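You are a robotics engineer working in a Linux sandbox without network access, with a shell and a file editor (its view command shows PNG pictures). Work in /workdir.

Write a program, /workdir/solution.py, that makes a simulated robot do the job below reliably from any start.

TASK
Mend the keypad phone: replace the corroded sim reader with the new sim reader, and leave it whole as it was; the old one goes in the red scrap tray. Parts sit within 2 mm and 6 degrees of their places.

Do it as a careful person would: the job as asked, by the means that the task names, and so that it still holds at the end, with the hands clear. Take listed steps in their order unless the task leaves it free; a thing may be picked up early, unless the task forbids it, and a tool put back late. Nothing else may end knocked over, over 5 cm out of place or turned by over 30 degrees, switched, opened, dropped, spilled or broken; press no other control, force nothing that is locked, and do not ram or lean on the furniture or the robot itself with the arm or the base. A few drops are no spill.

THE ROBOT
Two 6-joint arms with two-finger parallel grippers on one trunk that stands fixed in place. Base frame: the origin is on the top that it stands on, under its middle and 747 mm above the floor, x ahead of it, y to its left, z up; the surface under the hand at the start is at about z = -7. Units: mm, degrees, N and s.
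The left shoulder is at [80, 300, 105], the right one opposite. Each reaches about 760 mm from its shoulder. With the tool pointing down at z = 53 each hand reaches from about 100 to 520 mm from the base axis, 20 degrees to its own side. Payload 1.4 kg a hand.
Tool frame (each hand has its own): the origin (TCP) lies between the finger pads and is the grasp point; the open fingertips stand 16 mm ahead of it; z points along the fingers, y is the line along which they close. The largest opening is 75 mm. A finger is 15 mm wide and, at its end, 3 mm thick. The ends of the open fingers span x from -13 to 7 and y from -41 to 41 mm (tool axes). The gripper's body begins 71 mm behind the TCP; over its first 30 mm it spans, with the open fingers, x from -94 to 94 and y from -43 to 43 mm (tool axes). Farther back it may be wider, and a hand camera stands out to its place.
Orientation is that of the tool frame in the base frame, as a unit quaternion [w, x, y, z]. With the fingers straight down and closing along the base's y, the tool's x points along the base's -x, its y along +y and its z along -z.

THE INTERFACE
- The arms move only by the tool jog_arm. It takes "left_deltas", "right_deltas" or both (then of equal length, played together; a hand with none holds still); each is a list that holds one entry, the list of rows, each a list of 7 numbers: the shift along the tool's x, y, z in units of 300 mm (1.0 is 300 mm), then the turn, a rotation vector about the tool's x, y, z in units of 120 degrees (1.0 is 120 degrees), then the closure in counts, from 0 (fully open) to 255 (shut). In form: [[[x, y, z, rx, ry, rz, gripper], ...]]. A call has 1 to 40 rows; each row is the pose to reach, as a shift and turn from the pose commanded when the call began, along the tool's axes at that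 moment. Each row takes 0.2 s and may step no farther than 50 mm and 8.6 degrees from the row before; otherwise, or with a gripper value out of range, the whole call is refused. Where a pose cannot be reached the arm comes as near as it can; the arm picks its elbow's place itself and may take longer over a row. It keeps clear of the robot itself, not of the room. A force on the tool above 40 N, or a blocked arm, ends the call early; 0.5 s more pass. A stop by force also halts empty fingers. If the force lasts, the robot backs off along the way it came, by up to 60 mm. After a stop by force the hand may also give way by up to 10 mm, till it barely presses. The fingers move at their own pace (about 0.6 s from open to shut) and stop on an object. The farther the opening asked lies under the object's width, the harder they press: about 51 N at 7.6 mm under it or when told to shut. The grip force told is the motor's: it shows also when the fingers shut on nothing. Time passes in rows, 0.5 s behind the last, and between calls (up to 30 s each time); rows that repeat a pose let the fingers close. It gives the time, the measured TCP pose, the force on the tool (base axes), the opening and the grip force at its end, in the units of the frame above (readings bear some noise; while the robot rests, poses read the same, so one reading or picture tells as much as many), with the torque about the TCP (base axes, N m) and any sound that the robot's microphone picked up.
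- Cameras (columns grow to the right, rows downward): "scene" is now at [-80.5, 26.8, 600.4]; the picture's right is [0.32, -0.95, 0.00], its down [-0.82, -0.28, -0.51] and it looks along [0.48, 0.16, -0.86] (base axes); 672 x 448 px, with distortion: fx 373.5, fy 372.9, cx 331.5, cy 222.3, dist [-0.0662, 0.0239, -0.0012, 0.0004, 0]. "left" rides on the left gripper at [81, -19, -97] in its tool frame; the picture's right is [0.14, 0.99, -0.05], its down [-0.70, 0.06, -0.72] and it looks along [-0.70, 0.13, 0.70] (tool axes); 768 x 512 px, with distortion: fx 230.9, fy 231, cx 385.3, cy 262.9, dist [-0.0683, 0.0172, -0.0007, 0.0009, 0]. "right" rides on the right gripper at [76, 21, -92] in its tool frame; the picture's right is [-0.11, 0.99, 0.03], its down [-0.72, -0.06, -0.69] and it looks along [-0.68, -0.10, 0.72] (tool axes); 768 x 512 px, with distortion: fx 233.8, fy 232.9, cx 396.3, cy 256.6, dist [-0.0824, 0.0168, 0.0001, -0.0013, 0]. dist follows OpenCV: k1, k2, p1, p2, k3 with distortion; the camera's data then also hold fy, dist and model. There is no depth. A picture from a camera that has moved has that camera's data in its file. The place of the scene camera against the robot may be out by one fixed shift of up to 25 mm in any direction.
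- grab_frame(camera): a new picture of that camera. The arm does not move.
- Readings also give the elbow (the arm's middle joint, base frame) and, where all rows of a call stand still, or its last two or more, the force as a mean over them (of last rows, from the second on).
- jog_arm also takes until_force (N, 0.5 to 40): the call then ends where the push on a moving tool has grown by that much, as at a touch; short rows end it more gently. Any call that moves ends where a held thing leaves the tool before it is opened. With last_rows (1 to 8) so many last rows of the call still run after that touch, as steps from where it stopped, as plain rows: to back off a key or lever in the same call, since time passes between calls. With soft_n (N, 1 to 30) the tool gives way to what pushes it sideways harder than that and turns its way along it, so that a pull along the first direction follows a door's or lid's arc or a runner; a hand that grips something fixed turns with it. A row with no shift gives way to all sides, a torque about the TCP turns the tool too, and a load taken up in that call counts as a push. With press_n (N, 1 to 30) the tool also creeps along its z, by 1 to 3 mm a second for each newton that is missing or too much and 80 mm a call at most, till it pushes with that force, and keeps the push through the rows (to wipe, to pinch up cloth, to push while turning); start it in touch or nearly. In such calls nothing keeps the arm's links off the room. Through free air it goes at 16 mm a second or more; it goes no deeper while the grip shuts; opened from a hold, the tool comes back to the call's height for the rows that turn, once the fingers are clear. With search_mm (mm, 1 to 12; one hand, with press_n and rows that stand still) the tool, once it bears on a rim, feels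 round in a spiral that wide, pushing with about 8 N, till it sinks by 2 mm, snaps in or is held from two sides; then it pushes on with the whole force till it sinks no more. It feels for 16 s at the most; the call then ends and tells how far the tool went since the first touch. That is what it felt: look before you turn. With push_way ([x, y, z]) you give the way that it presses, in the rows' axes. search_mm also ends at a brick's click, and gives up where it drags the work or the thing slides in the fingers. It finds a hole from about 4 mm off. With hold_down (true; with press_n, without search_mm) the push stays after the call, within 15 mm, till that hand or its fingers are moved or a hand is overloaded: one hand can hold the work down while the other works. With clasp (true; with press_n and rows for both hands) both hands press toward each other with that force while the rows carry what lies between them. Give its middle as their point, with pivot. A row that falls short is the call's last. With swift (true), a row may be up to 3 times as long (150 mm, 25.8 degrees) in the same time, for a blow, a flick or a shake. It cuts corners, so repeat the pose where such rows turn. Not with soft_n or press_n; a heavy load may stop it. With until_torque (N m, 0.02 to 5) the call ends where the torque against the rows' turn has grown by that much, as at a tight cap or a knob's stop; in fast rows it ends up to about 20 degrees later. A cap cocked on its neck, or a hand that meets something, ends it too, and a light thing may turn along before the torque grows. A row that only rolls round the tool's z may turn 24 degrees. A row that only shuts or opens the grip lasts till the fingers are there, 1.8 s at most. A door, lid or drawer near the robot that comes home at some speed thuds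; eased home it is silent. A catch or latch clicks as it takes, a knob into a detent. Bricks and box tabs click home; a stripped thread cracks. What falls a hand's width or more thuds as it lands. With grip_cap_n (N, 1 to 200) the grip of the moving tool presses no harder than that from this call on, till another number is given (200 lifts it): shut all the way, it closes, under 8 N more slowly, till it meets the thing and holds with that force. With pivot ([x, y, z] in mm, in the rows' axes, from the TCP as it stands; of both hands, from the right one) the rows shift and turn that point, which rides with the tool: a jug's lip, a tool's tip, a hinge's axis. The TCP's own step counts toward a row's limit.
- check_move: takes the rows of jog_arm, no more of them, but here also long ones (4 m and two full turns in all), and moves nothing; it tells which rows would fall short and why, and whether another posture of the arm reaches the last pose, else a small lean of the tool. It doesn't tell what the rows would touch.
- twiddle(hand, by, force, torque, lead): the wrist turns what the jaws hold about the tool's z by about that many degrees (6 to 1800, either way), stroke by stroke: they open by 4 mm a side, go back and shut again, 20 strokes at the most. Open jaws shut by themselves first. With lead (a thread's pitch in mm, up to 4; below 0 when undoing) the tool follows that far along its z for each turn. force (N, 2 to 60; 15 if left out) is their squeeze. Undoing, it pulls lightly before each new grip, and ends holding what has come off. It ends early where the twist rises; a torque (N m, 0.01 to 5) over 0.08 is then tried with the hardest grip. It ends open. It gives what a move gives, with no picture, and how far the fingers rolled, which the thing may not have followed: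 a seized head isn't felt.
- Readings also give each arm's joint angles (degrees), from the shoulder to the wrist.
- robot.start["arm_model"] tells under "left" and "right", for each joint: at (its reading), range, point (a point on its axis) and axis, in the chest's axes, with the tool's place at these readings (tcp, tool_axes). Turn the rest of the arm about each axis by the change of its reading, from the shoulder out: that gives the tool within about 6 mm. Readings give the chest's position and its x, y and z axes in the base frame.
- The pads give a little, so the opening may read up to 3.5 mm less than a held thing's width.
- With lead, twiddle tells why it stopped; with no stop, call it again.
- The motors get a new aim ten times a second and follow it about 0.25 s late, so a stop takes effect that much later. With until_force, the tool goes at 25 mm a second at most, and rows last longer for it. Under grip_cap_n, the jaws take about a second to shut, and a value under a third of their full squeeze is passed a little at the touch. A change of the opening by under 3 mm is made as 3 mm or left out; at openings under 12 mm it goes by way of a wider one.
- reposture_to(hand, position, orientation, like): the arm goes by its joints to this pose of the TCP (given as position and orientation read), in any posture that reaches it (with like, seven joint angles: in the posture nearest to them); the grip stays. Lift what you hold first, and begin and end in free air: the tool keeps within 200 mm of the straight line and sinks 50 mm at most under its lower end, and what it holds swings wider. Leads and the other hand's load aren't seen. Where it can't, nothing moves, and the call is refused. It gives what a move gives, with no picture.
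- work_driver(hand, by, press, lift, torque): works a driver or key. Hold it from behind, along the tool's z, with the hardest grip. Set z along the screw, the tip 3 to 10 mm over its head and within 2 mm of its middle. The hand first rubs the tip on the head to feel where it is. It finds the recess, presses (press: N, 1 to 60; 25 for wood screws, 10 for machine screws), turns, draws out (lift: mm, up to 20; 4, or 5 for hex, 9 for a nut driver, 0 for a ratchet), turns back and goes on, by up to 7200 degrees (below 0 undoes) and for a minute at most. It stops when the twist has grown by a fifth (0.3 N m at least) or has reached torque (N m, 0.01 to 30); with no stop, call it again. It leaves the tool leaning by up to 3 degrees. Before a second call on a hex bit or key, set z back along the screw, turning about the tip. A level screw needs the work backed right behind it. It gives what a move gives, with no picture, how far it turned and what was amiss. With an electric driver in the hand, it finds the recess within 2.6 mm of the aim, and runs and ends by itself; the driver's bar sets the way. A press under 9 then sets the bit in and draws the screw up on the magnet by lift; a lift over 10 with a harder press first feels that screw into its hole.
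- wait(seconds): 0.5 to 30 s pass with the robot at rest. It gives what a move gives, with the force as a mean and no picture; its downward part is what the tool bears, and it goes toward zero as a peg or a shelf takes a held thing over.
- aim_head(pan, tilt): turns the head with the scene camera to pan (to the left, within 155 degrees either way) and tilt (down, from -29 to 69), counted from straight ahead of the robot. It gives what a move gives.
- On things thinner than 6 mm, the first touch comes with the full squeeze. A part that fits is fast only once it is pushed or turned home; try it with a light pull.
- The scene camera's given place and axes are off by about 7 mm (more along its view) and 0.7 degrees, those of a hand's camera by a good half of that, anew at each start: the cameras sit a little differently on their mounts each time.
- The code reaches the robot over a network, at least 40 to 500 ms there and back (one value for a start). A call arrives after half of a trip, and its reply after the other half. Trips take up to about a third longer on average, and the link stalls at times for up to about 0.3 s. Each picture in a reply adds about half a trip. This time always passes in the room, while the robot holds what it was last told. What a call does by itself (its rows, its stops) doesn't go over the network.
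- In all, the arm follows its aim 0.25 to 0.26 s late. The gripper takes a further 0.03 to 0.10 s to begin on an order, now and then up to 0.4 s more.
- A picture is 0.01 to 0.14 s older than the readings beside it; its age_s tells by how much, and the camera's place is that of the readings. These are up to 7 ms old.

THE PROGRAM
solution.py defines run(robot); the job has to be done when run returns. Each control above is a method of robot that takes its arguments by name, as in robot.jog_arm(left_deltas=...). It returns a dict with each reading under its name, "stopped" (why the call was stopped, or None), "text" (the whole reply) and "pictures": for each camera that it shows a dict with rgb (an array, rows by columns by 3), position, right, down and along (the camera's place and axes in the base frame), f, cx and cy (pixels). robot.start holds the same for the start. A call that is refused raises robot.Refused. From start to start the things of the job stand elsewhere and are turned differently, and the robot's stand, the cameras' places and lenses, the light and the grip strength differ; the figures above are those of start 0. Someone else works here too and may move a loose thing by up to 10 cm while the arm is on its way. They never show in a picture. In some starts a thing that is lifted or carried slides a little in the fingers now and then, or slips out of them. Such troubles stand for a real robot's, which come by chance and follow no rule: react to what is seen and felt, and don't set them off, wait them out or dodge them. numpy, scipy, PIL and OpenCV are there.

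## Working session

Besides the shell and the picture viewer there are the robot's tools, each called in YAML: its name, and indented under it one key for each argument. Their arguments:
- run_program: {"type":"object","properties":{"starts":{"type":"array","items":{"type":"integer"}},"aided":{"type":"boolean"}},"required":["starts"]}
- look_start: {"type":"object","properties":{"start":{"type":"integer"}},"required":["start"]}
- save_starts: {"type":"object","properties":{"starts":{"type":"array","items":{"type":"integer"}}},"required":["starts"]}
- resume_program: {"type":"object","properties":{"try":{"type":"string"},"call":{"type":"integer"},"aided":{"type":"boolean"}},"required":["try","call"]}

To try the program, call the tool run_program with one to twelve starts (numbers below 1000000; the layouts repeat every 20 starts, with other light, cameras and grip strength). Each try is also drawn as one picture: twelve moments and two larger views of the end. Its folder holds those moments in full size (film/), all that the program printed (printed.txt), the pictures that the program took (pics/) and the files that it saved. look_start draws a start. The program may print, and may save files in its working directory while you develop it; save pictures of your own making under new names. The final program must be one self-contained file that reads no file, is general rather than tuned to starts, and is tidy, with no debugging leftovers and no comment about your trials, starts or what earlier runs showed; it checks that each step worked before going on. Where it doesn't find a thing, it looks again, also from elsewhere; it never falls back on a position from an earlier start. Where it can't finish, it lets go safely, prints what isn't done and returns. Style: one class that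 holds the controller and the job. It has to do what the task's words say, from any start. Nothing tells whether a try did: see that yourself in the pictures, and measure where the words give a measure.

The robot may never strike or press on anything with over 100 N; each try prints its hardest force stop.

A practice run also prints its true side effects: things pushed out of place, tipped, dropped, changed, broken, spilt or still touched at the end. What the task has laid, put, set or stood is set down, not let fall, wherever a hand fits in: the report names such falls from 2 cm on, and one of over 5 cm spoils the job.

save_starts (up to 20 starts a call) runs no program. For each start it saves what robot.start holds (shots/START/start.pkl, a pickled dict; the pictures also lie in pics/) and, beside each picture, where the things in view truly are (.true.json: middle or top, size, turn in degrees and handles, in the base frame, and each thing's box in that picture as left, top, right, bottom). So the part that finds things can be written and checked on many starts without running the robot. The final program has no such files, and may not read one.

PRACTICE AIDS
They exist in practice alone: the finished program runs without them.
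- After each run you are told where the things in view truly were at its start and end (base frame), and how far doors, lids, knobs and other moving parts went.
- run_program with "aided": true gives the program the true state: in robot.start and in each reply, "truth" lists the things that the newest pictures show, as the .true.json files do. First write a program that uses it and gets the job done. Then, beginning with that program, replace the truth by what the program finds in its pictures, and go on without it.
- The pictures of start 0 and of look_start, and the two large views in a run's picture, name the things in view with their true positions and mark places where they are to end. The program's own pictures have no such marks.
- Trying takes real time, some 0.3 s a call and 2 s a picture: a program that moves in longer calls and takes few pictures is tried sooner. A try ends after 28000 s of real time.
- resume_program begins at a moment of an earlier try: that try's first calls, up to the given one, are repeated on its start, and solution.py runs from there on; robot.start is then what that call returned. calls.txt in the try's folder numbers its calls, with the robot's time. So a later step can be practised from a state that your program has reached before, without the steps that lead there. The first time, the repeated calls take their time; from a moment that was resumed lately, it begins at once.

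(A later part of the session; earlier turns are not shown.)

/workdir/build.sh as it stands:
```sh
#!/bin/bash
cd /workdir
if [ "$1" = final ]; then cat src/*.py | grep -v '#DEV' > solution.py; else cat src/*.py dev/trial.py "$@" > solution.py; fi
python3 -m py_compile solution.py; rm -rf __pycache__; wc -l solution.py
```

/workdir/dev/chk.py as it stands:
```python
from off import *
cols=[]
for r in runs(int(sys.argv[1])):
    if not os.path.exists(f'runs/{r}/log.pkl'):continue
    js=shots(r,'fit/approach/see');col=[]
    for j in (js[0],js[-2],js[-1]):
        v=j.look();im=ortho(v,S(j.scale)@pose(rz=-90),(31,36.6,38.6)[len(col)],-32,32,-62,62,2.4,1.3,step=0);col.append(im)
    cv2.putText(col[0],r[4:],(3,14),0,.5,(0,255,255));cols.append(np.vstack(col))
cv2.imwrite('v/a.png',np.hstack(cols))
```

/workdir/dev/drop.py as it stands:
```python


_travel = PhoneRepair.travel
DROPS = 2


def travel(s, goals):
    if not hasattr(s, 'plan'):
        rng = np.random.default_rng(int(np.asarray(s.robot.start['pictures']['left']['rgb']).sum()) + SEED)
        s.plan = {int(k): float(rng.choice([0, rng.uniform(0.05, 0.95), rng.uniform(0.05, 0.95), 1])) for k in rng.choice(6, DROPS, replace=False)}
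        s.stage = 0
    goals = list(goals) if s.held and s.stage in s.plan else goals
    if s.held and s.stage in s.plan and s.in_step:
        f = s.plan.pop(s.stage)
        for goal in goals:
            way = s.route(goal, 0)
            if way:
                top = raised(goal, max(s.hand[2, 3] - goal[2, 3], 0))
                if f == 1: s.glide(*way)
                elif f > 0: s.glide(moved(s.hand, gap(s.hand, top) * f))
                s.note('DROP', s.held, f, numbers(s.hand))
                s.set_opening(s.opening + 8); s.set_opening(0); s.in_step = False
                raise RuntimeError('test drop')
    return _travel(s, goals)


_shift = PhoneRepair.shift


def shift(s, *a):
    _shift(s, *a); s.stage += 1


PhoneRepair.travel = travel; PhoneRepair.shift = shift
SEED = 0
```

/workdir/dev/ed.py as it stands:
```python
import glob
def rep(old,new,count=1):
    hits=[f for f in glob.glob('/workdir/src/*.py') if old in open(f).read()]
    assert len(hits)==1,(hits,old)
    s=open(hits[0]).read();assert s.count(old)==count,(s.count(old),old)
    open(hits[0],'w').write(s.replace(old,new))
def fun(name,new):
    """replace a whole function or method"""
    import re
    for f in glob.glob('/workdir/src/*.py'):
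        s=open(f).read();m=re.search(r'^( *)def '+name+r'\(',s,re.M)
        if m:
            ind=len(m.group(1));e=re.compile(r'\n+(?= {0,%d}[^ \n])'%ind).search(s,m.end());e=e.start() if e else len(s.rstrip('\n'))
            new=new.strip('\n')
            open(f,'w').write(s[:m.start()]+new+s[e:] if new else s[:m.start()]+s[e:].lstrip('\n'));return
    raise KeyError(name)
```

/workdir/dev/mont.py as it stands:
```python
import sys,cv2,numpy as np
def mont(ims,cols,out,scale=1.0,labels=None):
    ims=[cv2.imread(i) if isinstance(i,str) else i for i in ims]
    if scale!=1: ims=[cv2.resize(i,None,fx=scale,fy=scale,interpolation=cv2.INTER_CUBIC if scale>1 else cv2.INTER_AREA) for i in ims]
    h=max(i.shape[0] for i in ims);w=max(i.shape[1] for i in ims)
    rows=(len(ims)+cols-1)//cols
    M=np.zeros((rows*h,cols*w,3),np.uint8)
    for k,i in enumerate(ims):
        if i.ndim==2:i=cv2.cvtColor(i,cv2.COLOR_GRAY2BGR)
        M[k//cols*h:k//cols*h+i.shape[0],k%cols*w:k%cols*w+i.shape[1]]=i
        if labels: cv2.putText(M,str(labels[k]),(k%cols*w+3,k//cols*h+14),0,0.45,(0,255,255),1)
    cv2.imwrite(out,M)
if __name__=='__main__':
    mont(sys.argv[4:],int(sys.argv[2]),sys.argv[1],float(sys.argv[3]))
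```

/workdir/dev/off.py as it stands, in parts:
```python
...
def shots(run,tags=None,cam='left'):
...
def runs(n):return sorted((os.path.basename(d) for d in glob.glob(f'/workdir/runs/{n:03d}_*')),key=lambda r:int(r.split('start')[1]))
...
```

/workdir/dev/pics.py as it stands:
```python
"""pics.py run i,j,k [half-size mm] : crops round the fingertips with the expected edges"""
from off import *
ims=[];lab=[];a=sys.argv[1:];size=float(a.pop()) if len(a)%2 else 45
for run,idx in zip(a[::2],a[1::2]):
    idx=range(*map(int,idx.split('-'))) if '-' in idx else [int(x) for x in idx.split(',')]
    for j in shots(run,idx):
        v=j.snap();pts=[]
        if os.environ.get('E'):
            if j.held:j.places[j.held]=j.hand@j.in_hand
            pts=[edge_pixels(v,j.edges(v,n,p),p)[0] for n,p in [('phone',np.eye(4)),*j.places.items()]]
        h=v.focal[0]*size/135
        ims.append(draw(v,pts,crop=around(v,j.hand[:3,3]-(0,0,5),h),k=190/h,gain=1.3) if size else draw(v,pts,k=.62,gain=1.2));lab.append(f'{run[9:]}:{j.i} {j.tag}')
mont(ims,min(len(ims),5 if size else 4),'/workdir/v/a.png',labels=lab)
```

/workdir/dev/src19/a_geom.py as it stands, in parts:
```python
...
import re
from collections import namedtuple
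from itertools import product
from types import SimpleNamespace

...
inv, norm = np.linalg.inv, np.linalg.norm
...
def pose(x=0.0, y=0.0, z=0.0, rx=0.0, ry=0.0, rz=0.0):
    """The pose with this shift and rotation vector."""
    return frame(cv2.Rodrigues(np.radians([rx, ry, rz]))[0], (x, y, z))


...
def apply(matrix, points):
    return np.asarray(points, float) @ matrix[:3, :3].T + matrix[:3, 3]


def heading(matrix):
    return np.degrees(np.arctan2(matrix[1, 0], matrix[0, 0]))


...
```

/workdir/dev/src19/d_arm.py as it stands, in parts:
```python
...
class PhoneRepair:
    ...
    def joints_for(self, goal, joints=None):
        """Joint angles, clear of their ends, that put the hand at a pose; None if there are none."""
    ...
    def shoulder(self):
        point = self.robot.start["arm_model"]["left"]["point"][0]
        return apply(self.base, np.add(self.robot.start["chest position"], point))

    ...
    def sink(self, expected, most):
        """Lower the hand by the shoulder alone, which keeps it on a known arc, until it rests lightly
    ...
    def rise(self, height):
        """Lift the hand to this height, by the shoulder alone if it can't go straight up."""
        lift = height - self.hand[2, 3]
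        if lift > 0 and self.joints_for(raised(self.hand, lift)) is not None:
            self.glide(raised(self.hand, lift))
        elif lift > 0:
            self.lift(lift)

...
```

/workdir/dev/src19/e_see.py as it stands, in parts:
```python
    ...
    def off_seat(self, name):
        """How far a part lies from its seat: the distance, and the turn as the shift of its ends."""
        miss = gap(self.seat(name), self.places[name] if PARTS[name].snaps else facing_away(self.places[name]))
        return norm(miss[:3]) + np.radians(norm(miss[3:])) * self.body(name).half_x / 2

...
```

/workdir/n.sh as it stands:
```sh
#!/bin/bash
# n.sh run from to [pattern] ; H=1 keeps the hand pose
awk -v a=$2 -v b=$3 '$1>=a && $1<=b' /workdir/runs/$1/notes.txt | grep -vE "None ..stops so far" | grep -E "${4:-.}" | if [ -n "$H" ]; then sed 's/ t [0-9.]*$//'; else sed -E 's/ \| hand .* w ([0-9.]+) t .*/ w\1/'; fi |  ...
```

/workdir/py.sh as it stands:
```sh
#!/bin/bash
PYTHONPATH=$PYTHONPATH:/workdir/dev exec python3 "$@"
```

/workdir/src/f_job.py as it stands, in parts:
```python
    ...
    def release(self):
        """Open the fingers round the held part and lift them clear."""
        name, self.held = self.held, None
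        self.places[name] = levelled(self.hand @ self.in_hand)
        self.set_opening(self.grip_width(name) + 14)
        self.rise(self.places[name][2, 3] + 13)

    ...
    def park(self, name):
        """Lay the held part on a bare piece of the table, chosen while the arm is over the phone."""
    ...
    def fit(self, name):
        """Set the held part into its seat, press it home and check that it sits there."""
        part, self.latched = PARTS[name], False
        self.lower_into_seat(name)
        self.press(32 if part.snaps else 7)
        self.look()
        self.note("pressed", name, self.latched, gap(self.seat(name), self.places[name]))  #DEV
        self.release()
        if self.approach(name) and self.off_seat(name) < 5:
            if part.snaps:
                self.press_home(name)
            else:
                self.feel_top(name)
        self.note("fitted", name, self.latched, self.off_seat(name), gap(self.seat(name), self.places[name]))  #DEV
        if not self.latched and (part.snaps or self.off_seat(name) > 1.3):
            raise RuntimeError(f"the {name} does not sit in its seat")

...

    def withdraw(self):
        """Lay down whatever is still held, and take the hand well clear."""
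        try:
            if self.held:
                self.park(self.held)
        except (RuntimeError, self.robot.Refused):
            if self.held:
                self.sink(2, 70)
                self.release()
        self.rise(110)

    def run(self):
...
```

```bash
cd /workdir && cat dev/sum.sh; dev/sum.sh 019 | cut -c1-260 | head -60; ./py.sh dev/chk.py 19; grep -c recognise runs/019_*/notes.txt | sed 's/runs.019_start//; s/.notes.txt//' | tr '\n' ' '
```

```text
#!/bin/bash
for r in /workdir/runs/$1_*; do [ -f $r/notes.txt ] || continue; echo -n "$(basename $r) "; awk '$2=="grip"{g++} $2=="sunk"{s++} $2=="recognise"{c++} $2=="fitted"{f=f" "($3=="new"?$6:$5)} $2=="cal"{k=k" "$3} END{print "grips",g,"sunk",s,"recog",c,"fitted",f,"cal",k}' $r/notes.txt; grep -h TROUBLE $r/notes.txt | cut -c1-130; grep -h "^[0-9]* ! " $r/notes.txt | grep -vE "pull None..'heard: pop|press None..'heard: snap" | cut -c1-170; done
019_start302 grips 6 sunk 3 recog 2 fitted  0.60 0.90 0.32 cal  0.87 0.76 0.82 0.84 0.91 0.91
019_start304 grips 6 sunk 3 recog 1 fitted  0.29 0.72 1.08 cal  0.88 0.73 0.76 0.74 0.86 0.82
019_start305 grips 6 sunk 3 recog 2 fitted  0.52 0.38 0.58 cal  0.88 0.76 0.80 0.86 0.90
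019_start307 grips 6 sunk 3 recog 2 fitted  0.88 0.61 0.74 cal  0.83 0.82 0.81 0.86 0.93 0.84
019_start308 grips 6 sunk 3 recog 1 fitted  1.14 0.41 0.72 cal  0.87 0.76 0.80 0.81 0.84 0.87
019_start310 grips 6 sunk 3 recog 2 fitted  0.63 0.61 0.57 cal  0.84 0.79 0.80 0.82 0.91
019_start312 grips 6 sunk 3 recog 2 fitted  0.61 0.51 0.67 cal  0.86 0.86 0.80 0.85 0.87 0.89
019_start314 grips 6 sunk 3 recog 1 fitted  0.44 0.35 0.56 cal  0.87 0.78 0.80 0.87 0.92
019_start315 grips 6 sunk 3 recog 2 fitted  0.50 0.46 0.94 cal  0.88 0.76 0.81 0.84 0.89
019_start316 grips 8 sunk 3 recog 1 fitted  1.17 0.33 0.64 cal  0.86 0.76 0.80 0.86 0.88 0.86
019_start318 grips 7 sunk 3 recog 2 fitted  0.84 0.59 0.36 cal  0.88 0.83 0.82 0.89 0.89 0.86
019_start326 grips 6 sunk 3 recog 1 fitted  0.97 0.35 0.44 cal  0.84 0.79 0.78 0.79 0.93 0.92
302:2 304:1 305:2 307:2 308:1 310:2 312:2 314:1 315:2 316:1 318:2 326:1 
```

View /workdir/v/a.png

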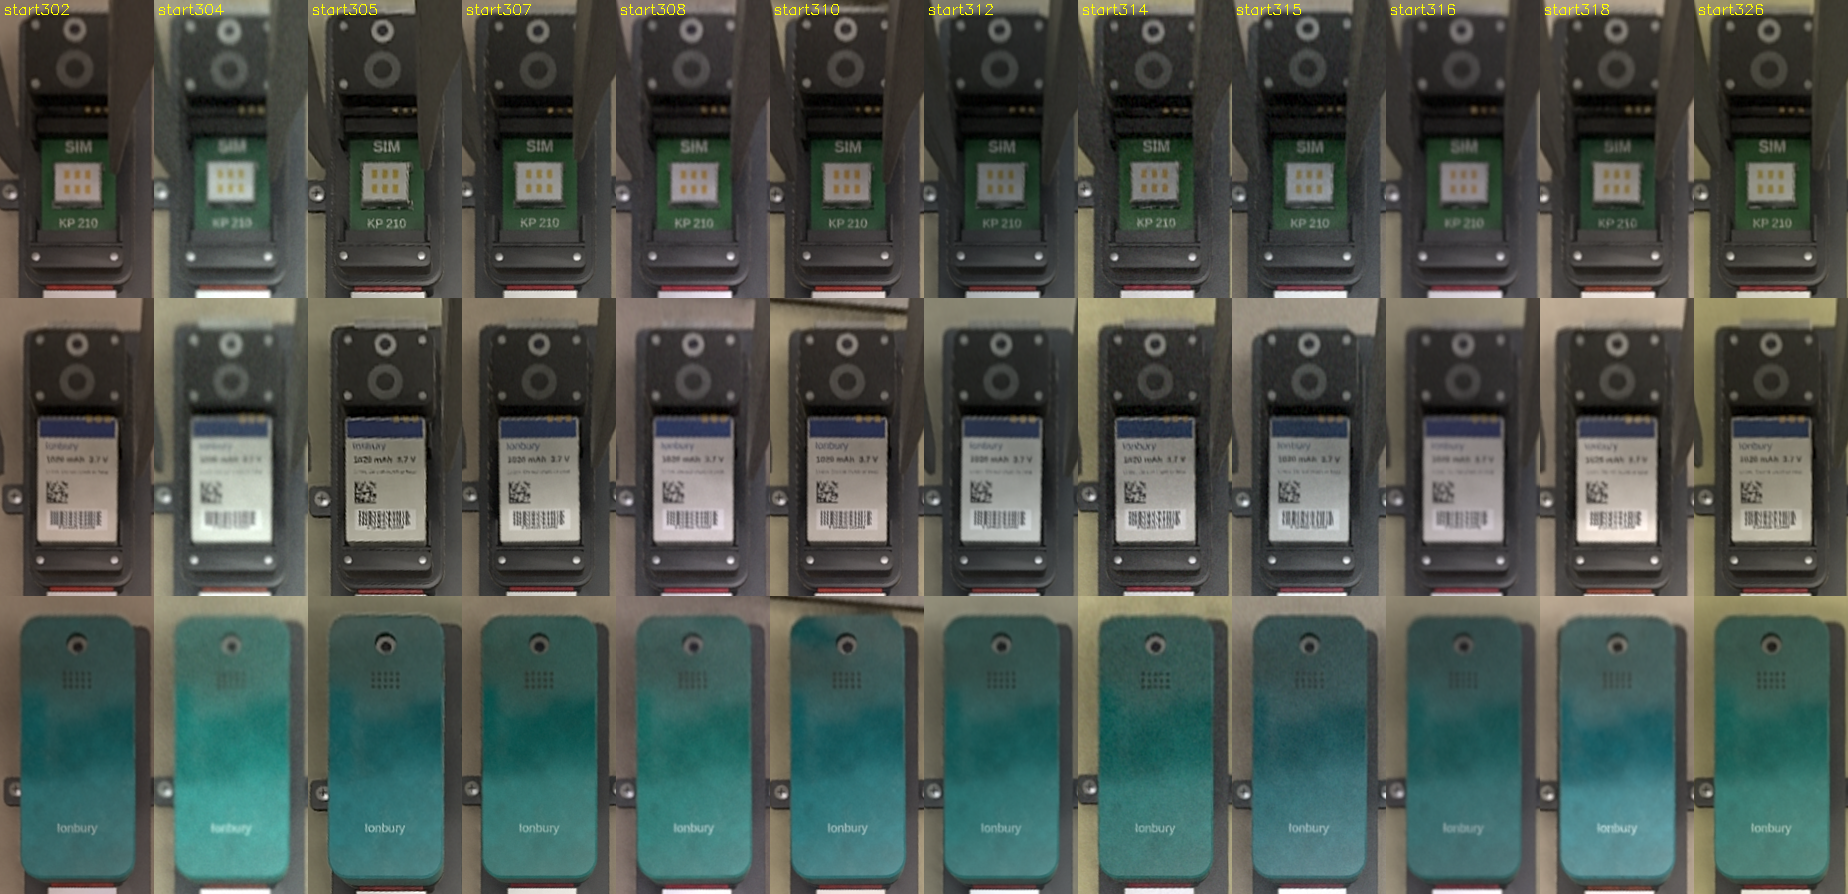

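```bash
cd /workdir && grep -H "fitted new" runs/019_*/notes.txt | sed 's/runs.019_start//; s/.notes.txt//; s/| hand.*//'; grep -H recognise runs/019_*/notes.txt | sed 's/runs.019_start//; s/.notes.txt//; s/| hand.*//' | cut -c1-120; for r in 316 318; do ./n.sh 019_start$r 0 400 "grip|rails|hold|top " | cut -c1-110; done
```

```text
302:187 fitted new reader False 0.60 [-0.47 -0.11 0.34 -0.06 0.11 0.02] 
304:175 fitted new reader False 0.29 [0.02 0.25 0.08 -0.08 0.29 0.02] 
305:176 fitted new reader False 0.52 [-0.27 0.01 0.42 -0.12 0.20 -0.25] 
307:182 fitted new reader False 0.88 [-0.38 -0.01 0.77 -0.01 0.26 0.07] 
308:171 fitted new reader False 1.14 [-0.77 -0.34 0.74 -0.19 -0.06 -0.11] 
310:180 fitted new reader False 0.63 [-0.45 0.16 0.38 -0.07 0.30 -0.09] 
312:175 fitted new reader False 0.61 [-0.42 0.31 0.27 0.01 0.40 -0.08] 
314:195 fitted new reader False 0.44 [0.04 0.28 0.28 -0.01 0.50 0.38] 
315:161 fitted new reader False 0.50 [-0.39 0.02 0.22 -0.28 0.08 -0.72] 
316:207 fitted new reader False 1.17 [-0.77 -0.26 0.81 -0.01 0.26 0.03] 
318:199 fitted new reader False 0.84 [-0.54 0.17 0.52 0.16 0.29 -0.89] 
326:184 fitted new reader False 0.97 [-0.64 0.12 0.69 -0.17 0.27 -0.08] 
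302:133 recognise new reader [0.57 0.40 0.40 0.39 0.35] [-66.05 31.56 42.93 6.17 0.04 1.77] 
302:137 recognise new reader [1.24 1.24 0.52 0.51 0.48] [22.41 139.54 21.57 -1.05 -0.43 -20.29] 
304:117 recognise new reader [1.27 1.27 1.27 0.62 0.50] [-77.09 182.49 24.33 -0.05 -0.37 33.04] 
305:118 recognise new reader [1.35 1.35 1.35 0.57 0.36] [-22.45 150.38 20.47 3.50 -1.48 34.90] 
305:184 recognise battery [1.42 1.41 1.41 1.28 1.28] [-116.30 -33.36 1.82 -0.08 -0.37 0.22] 
307:121 recognise new reader [0.47 0.43 0.39 0.38 0.27] [-26.78 123.18 18.88 -2.10 1.04 -90.41] 
307:125 recognise new reader [1.35 1.35 1.35 0.57 0.56] [-119.45 154.80 20.20 -0.00 -1.13 -23.78] 
308:120 recognise new reader [1.35 1.35 1.35 0.41 0.39] [-47.12 116.23 19.40 -1.62 1.24 25.97] 
310:122 recognise new reader [0.52 0.48 0.31 0.26 0.00] [-7.28 140.13 16.50 0.68 3.73 -0.40] 
310:126 recognise new reader [1.35 1.35 0.77 0.64 0.59] [-106.30 139.48 22.31 -1.90 -0.72 -33.44] 
312:121 recognise new reader [1.35 1.35 1.35 0.50 0.40] [-8.23 152.68 22.15 -0.50 0.27 -16.10] 
312:183 recognise battery [1.32 1.30 1.30 1.30 1.29] [-264.46 -15.62 6.10 0.24 2.61 -1.05] 
314:136 recognise new reader [1.35 1.35 1.34 0.47 0.43] [-110.61 168.90 19.75 -4.42 -0.98 17.73] 
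315:112 recognise new reader [1.35 1.35 1.35 0.00 0.00] [-110.50 162.64 20.94 1.30 0.14 -20.99] 
315:222 recognise cover [1.26 1.26 1.26 1.26 0.63] [55.37 183.56 11.67 0.37 -0.33 -8.92] 
316:150 recognise new reader [1.35 1.35 0.78 0.40 0.39] [-107.99 184.43 22.52 -0.46 0.97 -17.26] 
318:143 recognise new reader [0.58 0.39 0.38 0.34 0.33] [-58.24 7.21 24.95 -6.29 3.50 -3.37] 
318:147 recognise new reader [1.16 1.16 1.16 0.57 0.47] [-111.55 105.84 22.03 0.08 -0.49 16.18] 
326:125 recognise new reader [1.35 1.35 0.55 0.45 0.44] [-7.28 188.22 23.57 -0.19 0.92 -11.97] 
35 grip cover 46.74 7 w46.40
36 hold [0.07 -0.07 6.05 -0.02 0.31 0.06] w46.40
72 grip battery 31.42 4 w31.20
73 hold [0.35 -0.10 3.70 -0.07 0.06 0.17] w31.20
102 rails [-0.23 -0.01 -1.83 0.18 1.12 0.20] w19.80
103 grip old reader 18.31 2.60 w17.90
112 rails [-0.25 0.12 -1.91 0.13 1.09 -0.13] w19.80
113 grip old reader 18.31 2.60 w17.90
124 rails [-1.11 0.51 -2.02 0.14 1.13 -0.11] w20.50
125 grip old reader 18.31 2.60 w17.90
126 hold [1.10 -0.24 1.98 0.01 -0.83 0.06] w17.90
161 top new reader 0.36 [0.91 -0.22 0.36 0.08 0.15 -0.02] w4.60
166 grip new reader 18.31 2.45 w17.90
167 hold [0.19 0.67 2.73 0.42 -0.60 -0.12] w17.90
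206 top new reader 0.19 [-0.20 -0.32 0.19 0.25 0.14 0.00] w3.40
218 top battery -0.04 [0.02 -0.36 -0.04 -0.74 -0.87 -0.01] w3.40
226 grip battery 31.42 4 w30.80
227 hold [-0.54 0.40 4.14 0.29 0.04 -0.17] w30.80
262 top cover 0.65 [0.16 -0.20 0.65 -0.49 0.27 0.32] w3.40
269 grip cover 46.74 7 w46.40
270 hold [-0.50 0.32 7.00 0.32 0.05 -0.08] w46.40
41 grip cover 46.87 7 w46.80
42 hold [0.24 -0.16 6.70 -0.14 -0.14 -0.13] w46.80
73 grip battery 31.69 4 w31.20
74 hold [-0.24 -0.00 4.07 -0.24 0.67 -0.39] w31.20
105 rails [-0.36 0.20 -2.18 0.32 0.50 -0.02] w20.50
106 grip old reader 18.47 2.60 w18.00
119 rails [-0.44 0.68 -2.26 0.44 0.61 -0.36] w20.00
120 grip old reader 18.47 2.60 w18.00
121 hold [0.35 0.07 2.23 -0.34 -0.50 0.30] w18.00
157 top new reader 1.02 [-0.70 0.68 1.02 -0.40 -0.07 0.15] w3.50
165 grip new reader 18.47 2.45 w18.00
166 hold [-0.60 0.25 2.71 -0.02 0.03 -0.05] w18.00
198 top new reader 0.06 [-0.29 -0.34 0.06 -0.15 -0.27 -0.19] w4.50
209 top battery -0.07 [0.09 0.58 -0.07 -0.18 -1.33 -0.13] w4.00
218 grip battery 31.69 4 w31.20
219 hold [0.44 0.03 4.26 0.22 -0.38 0.19] w31.20
271 top cover 0.77 [-1.48 0.48 0.77 -0.26 -0.04 0.23] w3.80
278 grip cover 47.14 7 w46.80
279 hold [0.48 0.02 7.38 0.22 0.20 0.09] w46.80
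```

```bash
cd /workdir && grep -E "fitted new|sunk new" runs/016_start239/notes.txt | sed 's/| hand.*//'; cat > dev/parks.py <<'E'
from off import *
for run in runs(13)+runs(19)+runs(12):
    L=[l for l in open(f'/workdir/runs/{run}/notes.txt')]
    P=[(int(l.split()[0]),np.array(re.search(r'\[(.*?)\]',l)[1].split(),float)) for l in L if ' parked ' in l][:2]
    R=[(l.split()[2],np.array(re.findall(r'\[(.*?)\]',l)[1].split(),float)) for l in L if re.search('recognise (cover|battery)',l)]
    j=shots(run,range(P[1][0],P[1][0]+8))[0];s=''
    for n,(i,p) in zip(('cover','battery'),P):
        s+=f' {n} {np.round(apply(inv(j.base),p[:3])[:2])} r={norm((p[:3]-j.shoulder)[:2]):.0f}'
        for m,q in R:
            if m==n:s+=f' MOVED {np.round(apply(inv(j.base),q[:3])[:2]-apply(inv(j.base),p[:3])[:2])} {q[5]:.0f}deg'
    print(run[4:],s)
for z in (0,14,50):
    for lean in (0,6,12):
        r=[r for r in range(100,600,5) if j.joints_for(pose(*(j.shoulder[:2]+r*j.base[:2,1]*-1),z,rz=heading(j.base))@pose(rx=-lean)) is not None];print(z,lean,r[0],r[-1])
E
./py.sh dev/parks.py
```

```text
212 sunk new reader [-0.68 0.58 -0.81 1.19 0.19 0.51] 
227 fitted new reader False 1.78 [-1.63 0.33 0.39 0.13 1.04 -0.28] 
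265 sunk new reader [-0.32 0.37 0.03 0.28 1.17 0.03] 
281 fitted new reader False 0.84 [0.24 0.30 -0.72 0.09 0.23 -0.00] 
start19  cover [143. -54.] r=363 battery [100.  92.] r=211 MOVED [  5. -66.] 15deg
start100  cover [203. -10.] r=341 battery [99. 68.] r=235
start101  cover [156.   6.] r=309 battery [112. -67.] r=371
start103  cover [188. 129.] r=213 battery [119. -64.] r=368
start106  cover [ 88. 114.] r=188 battery [117. -56.] r=361
start109  cover [335.  90.] r=346 battery [133. -33.] r=341
start113  cover [ 95. -90.] r=391 battery [117.  70.] r=237
start122  cover [202. 120.] r=230 battery [179. -30.] r=351
start127  cover [141.  84.] r=230 battery [319. 151.] r=299
start135  cover [302.  99.] r=314 battery [137.  -6.] r=315
start137  cover [-59. 125.] r=211 battery [134.  21.] r=288
start302  cover [205. 119.] r=231 battery [177. -28.] r=348
start304  cover [98. 81.] r=221 battery [146. -17.] r=327
start305  cover [149.  37.] r=277 battery [118. -61.] r=366 MOVED [95. -8.] 0deg
start307  cover [139.  84.] r=230 battery [318. 141.] r=304
start308  cover [ 99. -89.] r=390 battery [122.  17.] r=290
start310  cover [ 97. -90.] r=392 battery [292. 107.] r=302
start312  cover [131.  46.] r=263 battery [ 97. -63.] r=365 MOVED [-52. -22.] -1deg
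start314  cover [183.  64.] r=266 battery [347.  98.] r=351
start315  cover [301.  94.] r=317 MOVED [ 1. 63.] -9deg battery [124. -11.] r=317
start316  cover [171.  90.] r=238 battery [302. 323.] r=244
start318  cover [321. 168.] r=293 battery [130. -34.] r=341
start326  cover [ 90. 110.] r=193 battery [118. -57.] r=362
start2  cover [199. 118.] r=229 battery [171. -31.] r=349
start4  cover [104.  90.] r=214 battery [141. -14.] r=324
start5  cover [149.  27.] r=287 battery [131. -71.] r=378
start7  cover [143.  84.] r=231 battery [319. 150.] r=299 MOVED [ 81. -20.] 2deg
start8  cover [ 95. -90.] r=391 battery [117.  16.] r=290
start10  cover [108. -87.] r=389 battery [109.   4.] r=299
start12  cover [132.  49.] r=261 battery [ 98. -62.] r=363
start14  cover [177.  61.] r=266 battery [364.  91.] r=370
start15  cover [301.  96.] r=316 MOVED [  -6. -127.] -0deg battery [136.  -7.] r=316
start16  cover [172.  91.] r=237 battery [297. 317.] r=237
start17  cover [-61. 125.] r=212 battery [134.  21.] r=289
start18  cover [325. 171.] r=294 battery [136. -34.] r=342
0 0 100 510
0 6 100 540
0 12 100 565
14 0 100 500
14 6 100 535
14 12 100 560
50 0 100 480
50 6 100 520
50 12 100 550
```

```bash
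cd /workdir && cat > /tmp/st.py <<'E'
import glob,re,numpy as np
np.set_printoptions(precision=2,suppress=True,linewidth=200)
A=[]
for f in sorted(glob.glob('/workdir/runs/01[1-9]_*/notes.txt')):
    ex=None
    for l in open(f):
        if ' top new reader ' in l: ex=float(l.split()[4])
        if ' fitted new reader' in l:
            v=np.array(re.search(r'\[(.*?)\]',l)[1].split(),float);A.append([float(l.split()[5]),*v,ex])
A=np.array(A);A=A[A[:,0]<5];print(len(A),A.mean(0),A.std(0),np.sort(A[:,0])[-10:],np.corrcoef(A[:,1],A[:,3])[0,1],np.polyfit(A[:,3],A[:,1],1),np.sort(A[:,3])[[0,1,2,-3,-2,-1]])
E
./py.sh /tmp/st.py
```

```text
61 [ 0.61 -0.36  0.11  0.24  0.11  0.23 -0.04  0.25] [0.28 0.28 0.16 0.32 0.29 0.3  0.31 0.33] [0.85 0.86 0.88 0.89 0.93 0.97 1.06 1.14 1.17 1.78] -0.7495822529729111 [-0.66 -0.21] [-0.72 -0.71 -0.41  0.74  0.77  0.81]
```

```bash
cd /workdir && cat > /tmp/e5.py <<'E'
import sys; sys.path.insert(0,'/workdir/dev')
from ed import *
rep("self.off_seat(name) > 1.3):","self.off_seat(name) > 1.4):")
rep("from collections import namedtuple\n","from collections import namedtuple\nfrom contextlib import suppress\n")
fun('withdraw','''    def withdraw(self):
        """Lay down whatever is still held, on the bare table or else right below, and take the hand well clear."""
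        with suppress(RuntimeError, self.robot.Refused):
            if self.held:
                self.park(self.held)
        with suppress(RuntimeError, self.robot.Refused):
            if self.held:
                self.sink(2, 70)
                self.release()
            self.rise(110)
''')
E
./py.sh /tmp/e5.py && ./build.sh dev/drop.py
```

```text
1462 solution.py
```

run_program:
  starts: [204,208,226,245,250,255]
  aided: true

```text
start 204: the program ran to its end; ended at 933 s after 603 calls; force stops 0; side effects: none; picture: runs/020_start204/film.png
truly, at the start (base frame, mm): new sim reader middle [307.0, 210.0, 17.0], turned -87.0 degrees; teal back cover middle [284.0, 14.0, 32.0], turned -120.0 degrees; scrap top [192.0, -140.0, 2.0], turned -120.0 degrees; spares rest middle [305.0, 256.0, 6.0], turned -87.0 degrees; red scrap tray middle [192.0, -140.0, 11.0], turned -120.0 degrees; leaflet middle [534.0, 4.0, 125.0], turned -119.0 degrees
truly, at the end (base frame, mm): teal back cover middle [284.0, 14.0, 32.0], turned -120.0 degrees; corroded sim reader middle [194.0, -131.0, 4.0], turned 89.0 degrees; scrap top [192.0, -142.0, 2.0], turned -121.0 degrees; red scrap tray middle [192.0, -142.0, 11.0], turned -121.0 degrees; leaflet middle [534.0, 4.0, 125.0], turned -119.0 degrees; spares rest middle [305.0, 256.0, 6.0], turned -87.0 degrees
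Trying the old reader again: test drop.
Trying the old reader again: a pose is out of the arm's reach.
Trying the old reader again: the fingers got no hold of the old reader.
Trying the old reader again: the top of the old reader is not where it seemed.
Trying the old reader again: the old reader lay awkwardly and was first laid on the bare table.
Trying the battery again: test drop.
The phone is mended.

start 208: the program ran to its end; ended at 2552 s after 1563 calls; force stops 0; side effects: none; picture: runs/020_start208/film.png
truly, at the start (base frame, mm): new sim reader middle [236.0, 86.0, 17.0], turned -55.0 degrees; teal back cover middle [302.0, -21.0, 32.0], turned -81.0 degrees; scrap top [278.0, -128.0, 3.0], turned -179.0 degrees; red scrap tray middle [278.0, -128.0, 11.0], turned -179.0 degrees; leaflet middle [508.0, 50.0, 125.0], turned -92.0 degrees; spares rest middle [209.0, 126.0, 7.0], turned -55.0 degrees
truly, at the end (base frame, mm): new sim reader middle [264.0, 22.0, 1.0], turned -69.0 degrees; white battery middle [118.0, 6.0, 1.0], turned -82.0 degrees; teal back cover middle [113.0, -88.0, 5.0], turned -82.0 degrees; corroded sim reader middle [275.0, -118.0, 5.0], turned -61.0 degrees; scrap top [278.0, -128.0, 3.0], turned -179.0 degrees; spares rest middle [209.0, 126.0, 7.0], turned -55.0 degrees; red scrap tray middle [278.0, -128.0, 11.0], turned -179.0 degrees; leaflet middle [508.0, 50.0, 125.0], turned -92.0 degrees
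Trying the cover again: test drop.
Trying the new reader again: test drop.
Trying the new reader again: the fingers got no hold of the new reader.
Trying the new reader again: the fingers got no hold of the new reader.
Trying the new reader again: the fingers got no hold of the new reader.
Trying the new reader again: the fingers got no hold of the new reader.
Trying the new reader again: the fingers got no hold of the new reader.
Stopped: the fingers got no hold of the new reader. Not done: fit the new reader, put the battery back, put the cover back.

start 226: the program ran to its end; ended at 639 s after 493 calls; force stops 0; side effects: none; picture: runs/020_start226/film.png
truly, at the start (base frame, mm): teal back cover middle [222.0, 214.0, 25.0], turned -88.0 degrees; scrap top [241.0, 23.0, -3.0], turned -81.0 degrees; leaflet middle [477.0, 215.0, 125.0], turned -90.0 degrees; red scrap tray middle [241.0, 23.0, 5.0], turned -81.0 degrees; spares rest middle [219.0, 439.0, 1.0], turned -100.0 degrees; power bank lid middle [260.0, -690.0, 11.0], turned -88.0 degrees; lid rest middle [260.0, -690.0, 1.0], turned -88.0 degrees
truly, at the end (base frame, mm): teal back cover middle [222.0, 214.0, 25.0], turned -88.0 degrees; corroded sim reader middle [235.0, 42.0, -1.0], turned -90.0 degrees; scrap top [241.0, 23.0, -3.0], turned -81.0 degrees; red scrap tray middle [241.0, 23.0, 5.0], turned -81.0 degrees; leaflet middle [477.0, 215.0, 125.0], turned -90.0 degrees; spares rest middle [219.0, 439.0, 1.0], turned -100.0 degrees; power bank lid middle [260.0, -690.0, 11.0], turned -88.0 degrees; lid rest middle [260.0, -690.0, 1.0], turned -88.0 degrees; purple cell middle [127.0, -715.0, 30.0], turned -88.0 degrees; purple cell middle [128.0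, -763.0, 30.0], turned -89.0 degrees; cell stand middle [103.0, -788.0, 2.0], turned -88.0 degrees; silver sleeve middle [265.0, -840.0, 31.0], turned -88.0 degrees
Trying the cover again: test drop.
Trying the new reader again: test drop.
Trying the new reader again: the new reader lay awkwardly and was first laid on the bare table.
Trying the new reader again: the arm fell short of a pose.
The phone is mended.

start 245: the program ran to its end; ended at 1202 s after 654 calls; force stops 0; side effects: none; picture: runs/020_start245/film.png
truly, at the start (base frame, mm): new sim reader middle [265.0, 133.0, 10.0], turned -45.0 degrees; teal back cover middle [319.0, -7.0, 25.0], turned -79.0 degrees; scrap top [364.0, -193.0, -3.0], turned -84.0 degrees; red scrap tray middle [364.0, -193.0, 6.0], turned -84.0 degrees; spares rest middle [235.0, 163.0, 1.0], turned -45.0 degrees; leaflet middle [512.0, 89.0, 116.0], turned -68.0 degrees
truly, at the end (base frame, mm): teal back cover middle [319.0, -7.0, 25.0], turned -78.0 degrees; corroded sim reader middle [359.0, -184.0, -1.0], turned 119.0 degrees; scrap top [363.0, -193.0, -3.0], turned -84.0 degrees; leaflet middle [512.0, 89.0, 116.0], turned -68.0 degrees; red scrap tray middle [363.0, -193.0, 6.0], turned -84.0 degrees; spares rest middle [235.0, 163.0, 1.0], turned -45.0 degrees
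Trying the old reader again: test drop.
Trying the old reader again: the old reader lay awkwardly and was first laid on the bare table.
Trying the new reader again: test drop.
Trying the new reader again: the new reader does not sit in its seat.
The phone is mended.

start 250: the program ran to its end; ended at 662 s after 432 calls; force stops 0; side effects: none; picture: runs/020_start250/film.png
truly, at the start (base frame, mm): new sim reader middle [180.0, 87.0, 13.0], turned -111.0 degrees; teal back cover middle [314.0, -25.0, 29.0], turned -78.0 degrees; scrap top [355.0, -200.0, -1.0], turned -77.0 degrees; red scrap tray middle [355.0, -200.0, 8.0], turned -77.0 degrees; leaflet middle [521.0, -43.0, 129.0], turned -83.0 degrees; spares rest middle [197.0, 132.0, 3.0], turned -111.0 degrees
truly, at the end (base frame, mm): teal back cover middle [314.0, -25.0, 29.0], turned -77.0 degrees; corroded sim reader middle [354.0, -201.0, 1.0], turned -41.0 degrees; scrap top [358.0, -212.0, -1.0], turned -75.0 degrees; leaflet middle [521.0, -43.0, 129.0], turned -83.0 degrees; red scrap tray middle [358.0, -212.0, 8.0], turned -75.0 degrees; spares rest middle [197.0, 132.0, 3.0], turned -111.0 degrees
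Trying the old reader again: test drop.
Trying the old reader again: the old reader lay awkwardly and was first laid on the bare table.
Trying the battery again: test drop.
The phone is mended.

start 255: the program ran to its end; ended at 660 s after 424 calls; force stops 0; side effects: none; picture: runs/020_start255/film.png
truly, at the start (base frame, mm): new sim reader middle [151.0, 96.0, 13.0], turned -96.0 degrees; teal back cover middle [300.0, -31.0, 30.0], turned -76.0 degrees; scrap top [350.0, -245.0, 0.0], turned -87.0 degrees; red scrap tray middle [350.0, -245.0, 8.0], turned -87.0 degrees; spares rest middle [157.0, 141.0, 3.0], turned -96.0 degrees; leaflet middle [596.0, -44.0, 132.0], turned -82.0 degrees
truly, at the end (base frame, mm): white battery middle [286.0, -35.0, 32.0], turned -75.0 degrees; teal back cover middle [286.0, 68.0, 2.0], turned 109.0 degrees; corroded sim reader middle [352.0, -242.0, 2.0], turned -61.0 degrees; scrap top [350.0, -245.0, 0.0], turned -87.0 degrees; spares rest middle [157.0, 141.0, 3.0], turned -96.0 degrees; red scrap tray middle [350.0, -245.0, 8.0], turned -87.0 degrees; leaflet middle [596.0, -44.0, 132.0], turned -82.0 degrees
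Trying the cover again: test drop.
Trying the cover again: test drop.
Trying the cover again: the top of the cover is not where it seemed.
Trying the cover again: the top of the cover is not where it seemed.
Trying the cover again: the top of the cover is not where it seemed.
Trying the cover again: the top of the cover is not where it seemed.
Trying the cover again: the top of the cover is not where it seemed.
Stopped: the top of the cover is not where it seemed. Not done: put the cover back.
```

```bash
cd /workdir && tac runs/020_start208/notes.txt | awk '{print} /DROP/{exit}' | tac | grep -v " phone " | head -30 | sed 's/F \[.*\] w/w/; s/ t [0-9.]*$//' | cut -c1-200; echo;  grep -E "fitted new|sunk new|hold|recognise new" runs/020_start245/notes.txt | sed 's/| hand.*//' | tail -12
```

```text
177 DROP new reader 0.58 [-27.50 47.96 46.99 -0.18 -0.01 11.56] | hand [-27.50 47.96 46.99 -0.18 -0.01 11.56] w 18.40
179 TROUBLE new reader test drop | hand [-27.50 47.96 46.98 -0.18 -0.01 11.56] w 0.00
186 slack [0.49 0.38 0.72 0.68 0.84 0.65] [-0.04 -0.16 0.03 -0.18 0.14 -0.12] | hand [-6.86 35.57 59.06 0.70 1.94 11.68] w 0.00
190 recognise new reader [1.35 1.35 0.74 0.60 0.59] [-28.45 47.14 1.37 -0.18 -0.74 11.62] | hand [-43.04 45.43 60.46 -0.41 -0.22 -0.27] w 75.00
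194 see new reader 1.00 1.35 0.00 [-29.26 47.06 2.82 -0.11 0.50 11.21] [-0.82 -0.08 1.45 -0.05 1.24 -0.41] | hand [-26.13 46.72 18.54 -0.17 0.01 11.66] w 35.00
201 top new reader -0.05 [-1.48 -0.85 -0.05 0.00 -0.63 -0.79] | hand [-30.55 45.95 2.78 -0.05 -0.12 10.42] w 4.30
231 servo [-0.41 -1.02 7.48 -0.54 -0.29 -0.49] | hand [-29.64 46.05 7.79 -0.57 -0.23 10.72] w 30.20
239 servo [0.21 -0.61 1.01 0.04 -0.00 0.32] | hand [-28.35 45.38 7.77 -0.60 -0.34 11.53] w 21.00
241 rails [0.49 -1.87 4.99 -0.53 -0.80 0.33] | hand [-28.35 45.35 7.76 -0.56 -0.34 11.54] w 20.90
241 grip new reader 19.02 2.45 | hand [-28.35 45.35 7.76 -0.56 -0.34 11.54] w 20.90
272 servo [0.12 1.37 6.55 -0.40 0.32 0.31] | hand [-29.11 48.45 7.87 -0.37 0.36 11.52] w 29.80
289 servo [0.43 -0.43 1.04 -0.23 0.70 -0.07] | hand [-28.13 45.56 7.81 -0.79 0.38 11.14] w 21.20
291 rails [0.72 -1.71 5.06 -0.67 -0.08 -0.05] | hand [-28.16 45.55 7.82 -0.77 0.35 11.16] w 21.20
291 grip new reader 19.02 1.45 | hand [-28.16 45.55 7.82 -0.77 0.35 11.16] w 21.20
322 servo [0.25 1.41 5.70 -0.17 0.21 -0.07] | hand [-28.98 48.49 8.02 -0.15 0.23 11.14] w 30.10
345 servo [-0.11 -0.39 1.30 0.12 1.50 0.49] | hand [-28.67 45.60 8.07 -0.37 1.14 11.70] w 21.10
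347 rails [0.21 -1.56 5.32 -0.19 0.67 0.48] | hand [-28.68 45.60 8.09 -0.36 1.16 11.69] w 21.10
347 grip new reader 19.02 0.45 | hand [-28.68 45.60 8.09 -0.36 1.16 11.69] w 21.10
354 see new reader 0.92 1.24 0.00 [-29.24 46.47 2.55 0.31 0.10 11.22] [-0.00 -0.60 -0.21 0.45 -0.36 0.01] | hand [-29.84 44.70 17.18 -0.58 -0.20 -78.21] w 33.10
363 top new reader 7.87 [1.17 -2.06 7.87 -0.44 -1.16 -89.75] | hand [-27.68 44.64 10.41 -0.16 -0.86 -78.53] w 5.30
393 servo [3.83 -3.78 2.23 -1.41 -0.74 0.13] | hand [-27.41 47.26 10.20 -0.67 -1.59 -78.64] w 27.20
413 servo [-0.29 0.50 -0.49 -0.38 0.22 0.23] | hand [-31.05 50.43 13.93 -0.81 -0.79 -78.55] w 18.20
418 rails [-0.42 2.93 -3.92 0.44 0.96 -89.75] | hand [-32.22 53.85 6.52 0.50 1.28 -78.53] w 18.20
419 grip new reader 16.02 2.45 | hand [-32.38 54.62 4.88 0.73 1.64 -78.53] w 0.00
421 TROUBLE new reader the fingers got no hold of the new reader | hand [-27.59 56.84 14.66 1.67 0.98 -78.19] w 27.00
426 see new reader 1.00 1.35 0.00 [-29.58 46.83 3.26 0.42 1.18 11.16] [1.66 -4.20 -7.16 0.01 1.08 -0.06] | hand [-31.05 49.02 25.36 -0.63 -0.50 10.77] w 35.00
434 top new reader -0.35 [-0.10 -0.21 -0.35 -0.39 -1.18 0.02] | hand [-29.65 46.61 2.91 0.14 -0.04 11.18] w 4.00
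464 servo [0.76 -0.85 7.43 -0.56 0.19 0.05] | hand [-28.61 46.05 7.89 -0.54 0.24 11.22] w 29.90
475 servo [-0.14 -0.21 0.92 -0.03 0.84 0.06] | hand [-28.84 45.61 7.83 -0.59 0.50 11.23] w 21.40
477 rails [0.10 -1.31 5.09 -0.81 -0.43 0.10] | hand [-28.92 45.61 7.98 -0.35 0.67 11.26] w 21.40

424 hold [-0.49 0.67 4.03 -1.34 -0.44 0.32] 
439 sunk new reader [-0.04 -0.33 2.64 0.11 -1.22 -0.15] 
460 sunk new reader [-0.03 -0.03 2.57 0.51 -0.54 -0.16] 
466 sunk new reader [0.00 -0.44 2.58 0.57 -0.08 0.54] 
483 fitted new reader False 1.49 [-0.82 -0.36 1.08 0.16 1.38 -0.03] 
507 hold [0.39 -0.14 2.62 -0.83 -0.60 -0.38] 
527 sunk new reader [-0.41 -0.35 1.13 1.44 0.26 0.51] 
534 sunk new reader [-0.36 -0.04 1.21 1.45 -0.13 0.19] 
544 sunk new reader [-0.38 -0.05 1.21 1.35 -0.14 -0.97] 
561 fitted new reader False 1.31 [-0.65 0.00 1.10 0.00 0.41 -0.33] 
578 hold [0.91 0.54 4.12 -0.42 0.96 0.28] 
621 hold [-0.17 0.61 6.70 0.13 0.13 0.05] 
```

```bash
cd /workdir && for s in 204 208 212 214 226 239 245 250 255; do for f in runs/0*_start$s/notes.txt; do grep -q "fitted new" $f || continue; echo -n "${f:5:12} "; grep -E "scale|rails|fitted|top new" $f | sed 's/| hand.*//' | awk '$2=="scale"{s=$3" "$4} $2=="rails"&&!r{r=$5} $2=="top"{t=$5} $2=="fitted"{o=o" | "$3" "($3=="new"?"top "t" "$7" "$9:$6" "$8)} END{print "scale",s,"rails",r,o}'; done; done; ./py.sh dev/pics.py 020_start245 $(grep -E "see (new|old) reader" runs/020_start245/notes.txt | awk '{print $1}' | sed -n '1p;$p' | tr '\n' ',')$(grep -E "see new reader" runs/020_start245/notes.txt | awk '{print $1}' | tail -3 | head -1) 22
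```

```text
016_start204 scale 100.46 100.52 rails -2.31  | new top -0.05 [-0.18 0.31 | battery [-0.19 -0.02 | cover [-0.08 0.05
017_start204 scale 100.31 100.52 rails -2.49  | new top 0.03 [-0.47 0.33 | battery [-0.13 -0.09 | cover [-0.06 -0.06
020_start204 scale 99.99 100.52 rails -2.39  | new top 0.01 [-0.38 0.32 | battery [0.10 -0.43 | cover [-0.15 0.06
017_start208 scale 100.10 100.10 rails -2.68  | new top 0.49 [-0.23 0.02 | battery [-0.00 0.90 | cover [-0.16 0.09
016_start212 scale 101.57 101.77 rails -2.21  | new top 0.77 [-0.55 0.51 | battery [0.16 -0.37 | cover [-0.41 0.62
014_start214 scale 99.31 99.90 rails -2.16  | new top 0.35 [-0.66 0.61 | battery [0.21 0.74
016_start214 scale 99.85 99.90 rails -2.14  | new top 0.59 [-0.45 0.66 | battery [0.08 -0.44 | cover [-0.12 0.06
017_start226 scale 96.37 95.53 rails -2.96  | new top -0.02 [0.14 -0.41 | battery [0.18 -0.48 | cover [0.08 -0.31
020_start226 scale 96.37 95.53 rails -3.26  | new top -0.38 [-0.03 -0.30 | battery [0.11 -0.82 | cover [-0.60 1.02
016_start239 scale 98.86 98.23 rails -3.38  | new top 1.22 [-1.63 0.39 | new top -0.63 [0.24 -0.72 | battery [0.16 -0.64 | cover [-0.47 1.01
020_start245 scale 95.40 95.53 rails -1.46  | new top -0.59 [-0.82 1.08 | new top -0.19 [-0.65 1.10 | battery [-0.16 -0.02 | cover [-0.24 0.26
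020_start250 scale 104.32 103.63 rails -2.62  | new top 0.08 [-0.41 0.12 | battery [0.08 -0.35 | cover [0.17 -0.52
020_start255 scale 103.22 103.22 rails -9.95  | new top -0.45 [-0.08 0.20 | battery [0.05 -0.44
```

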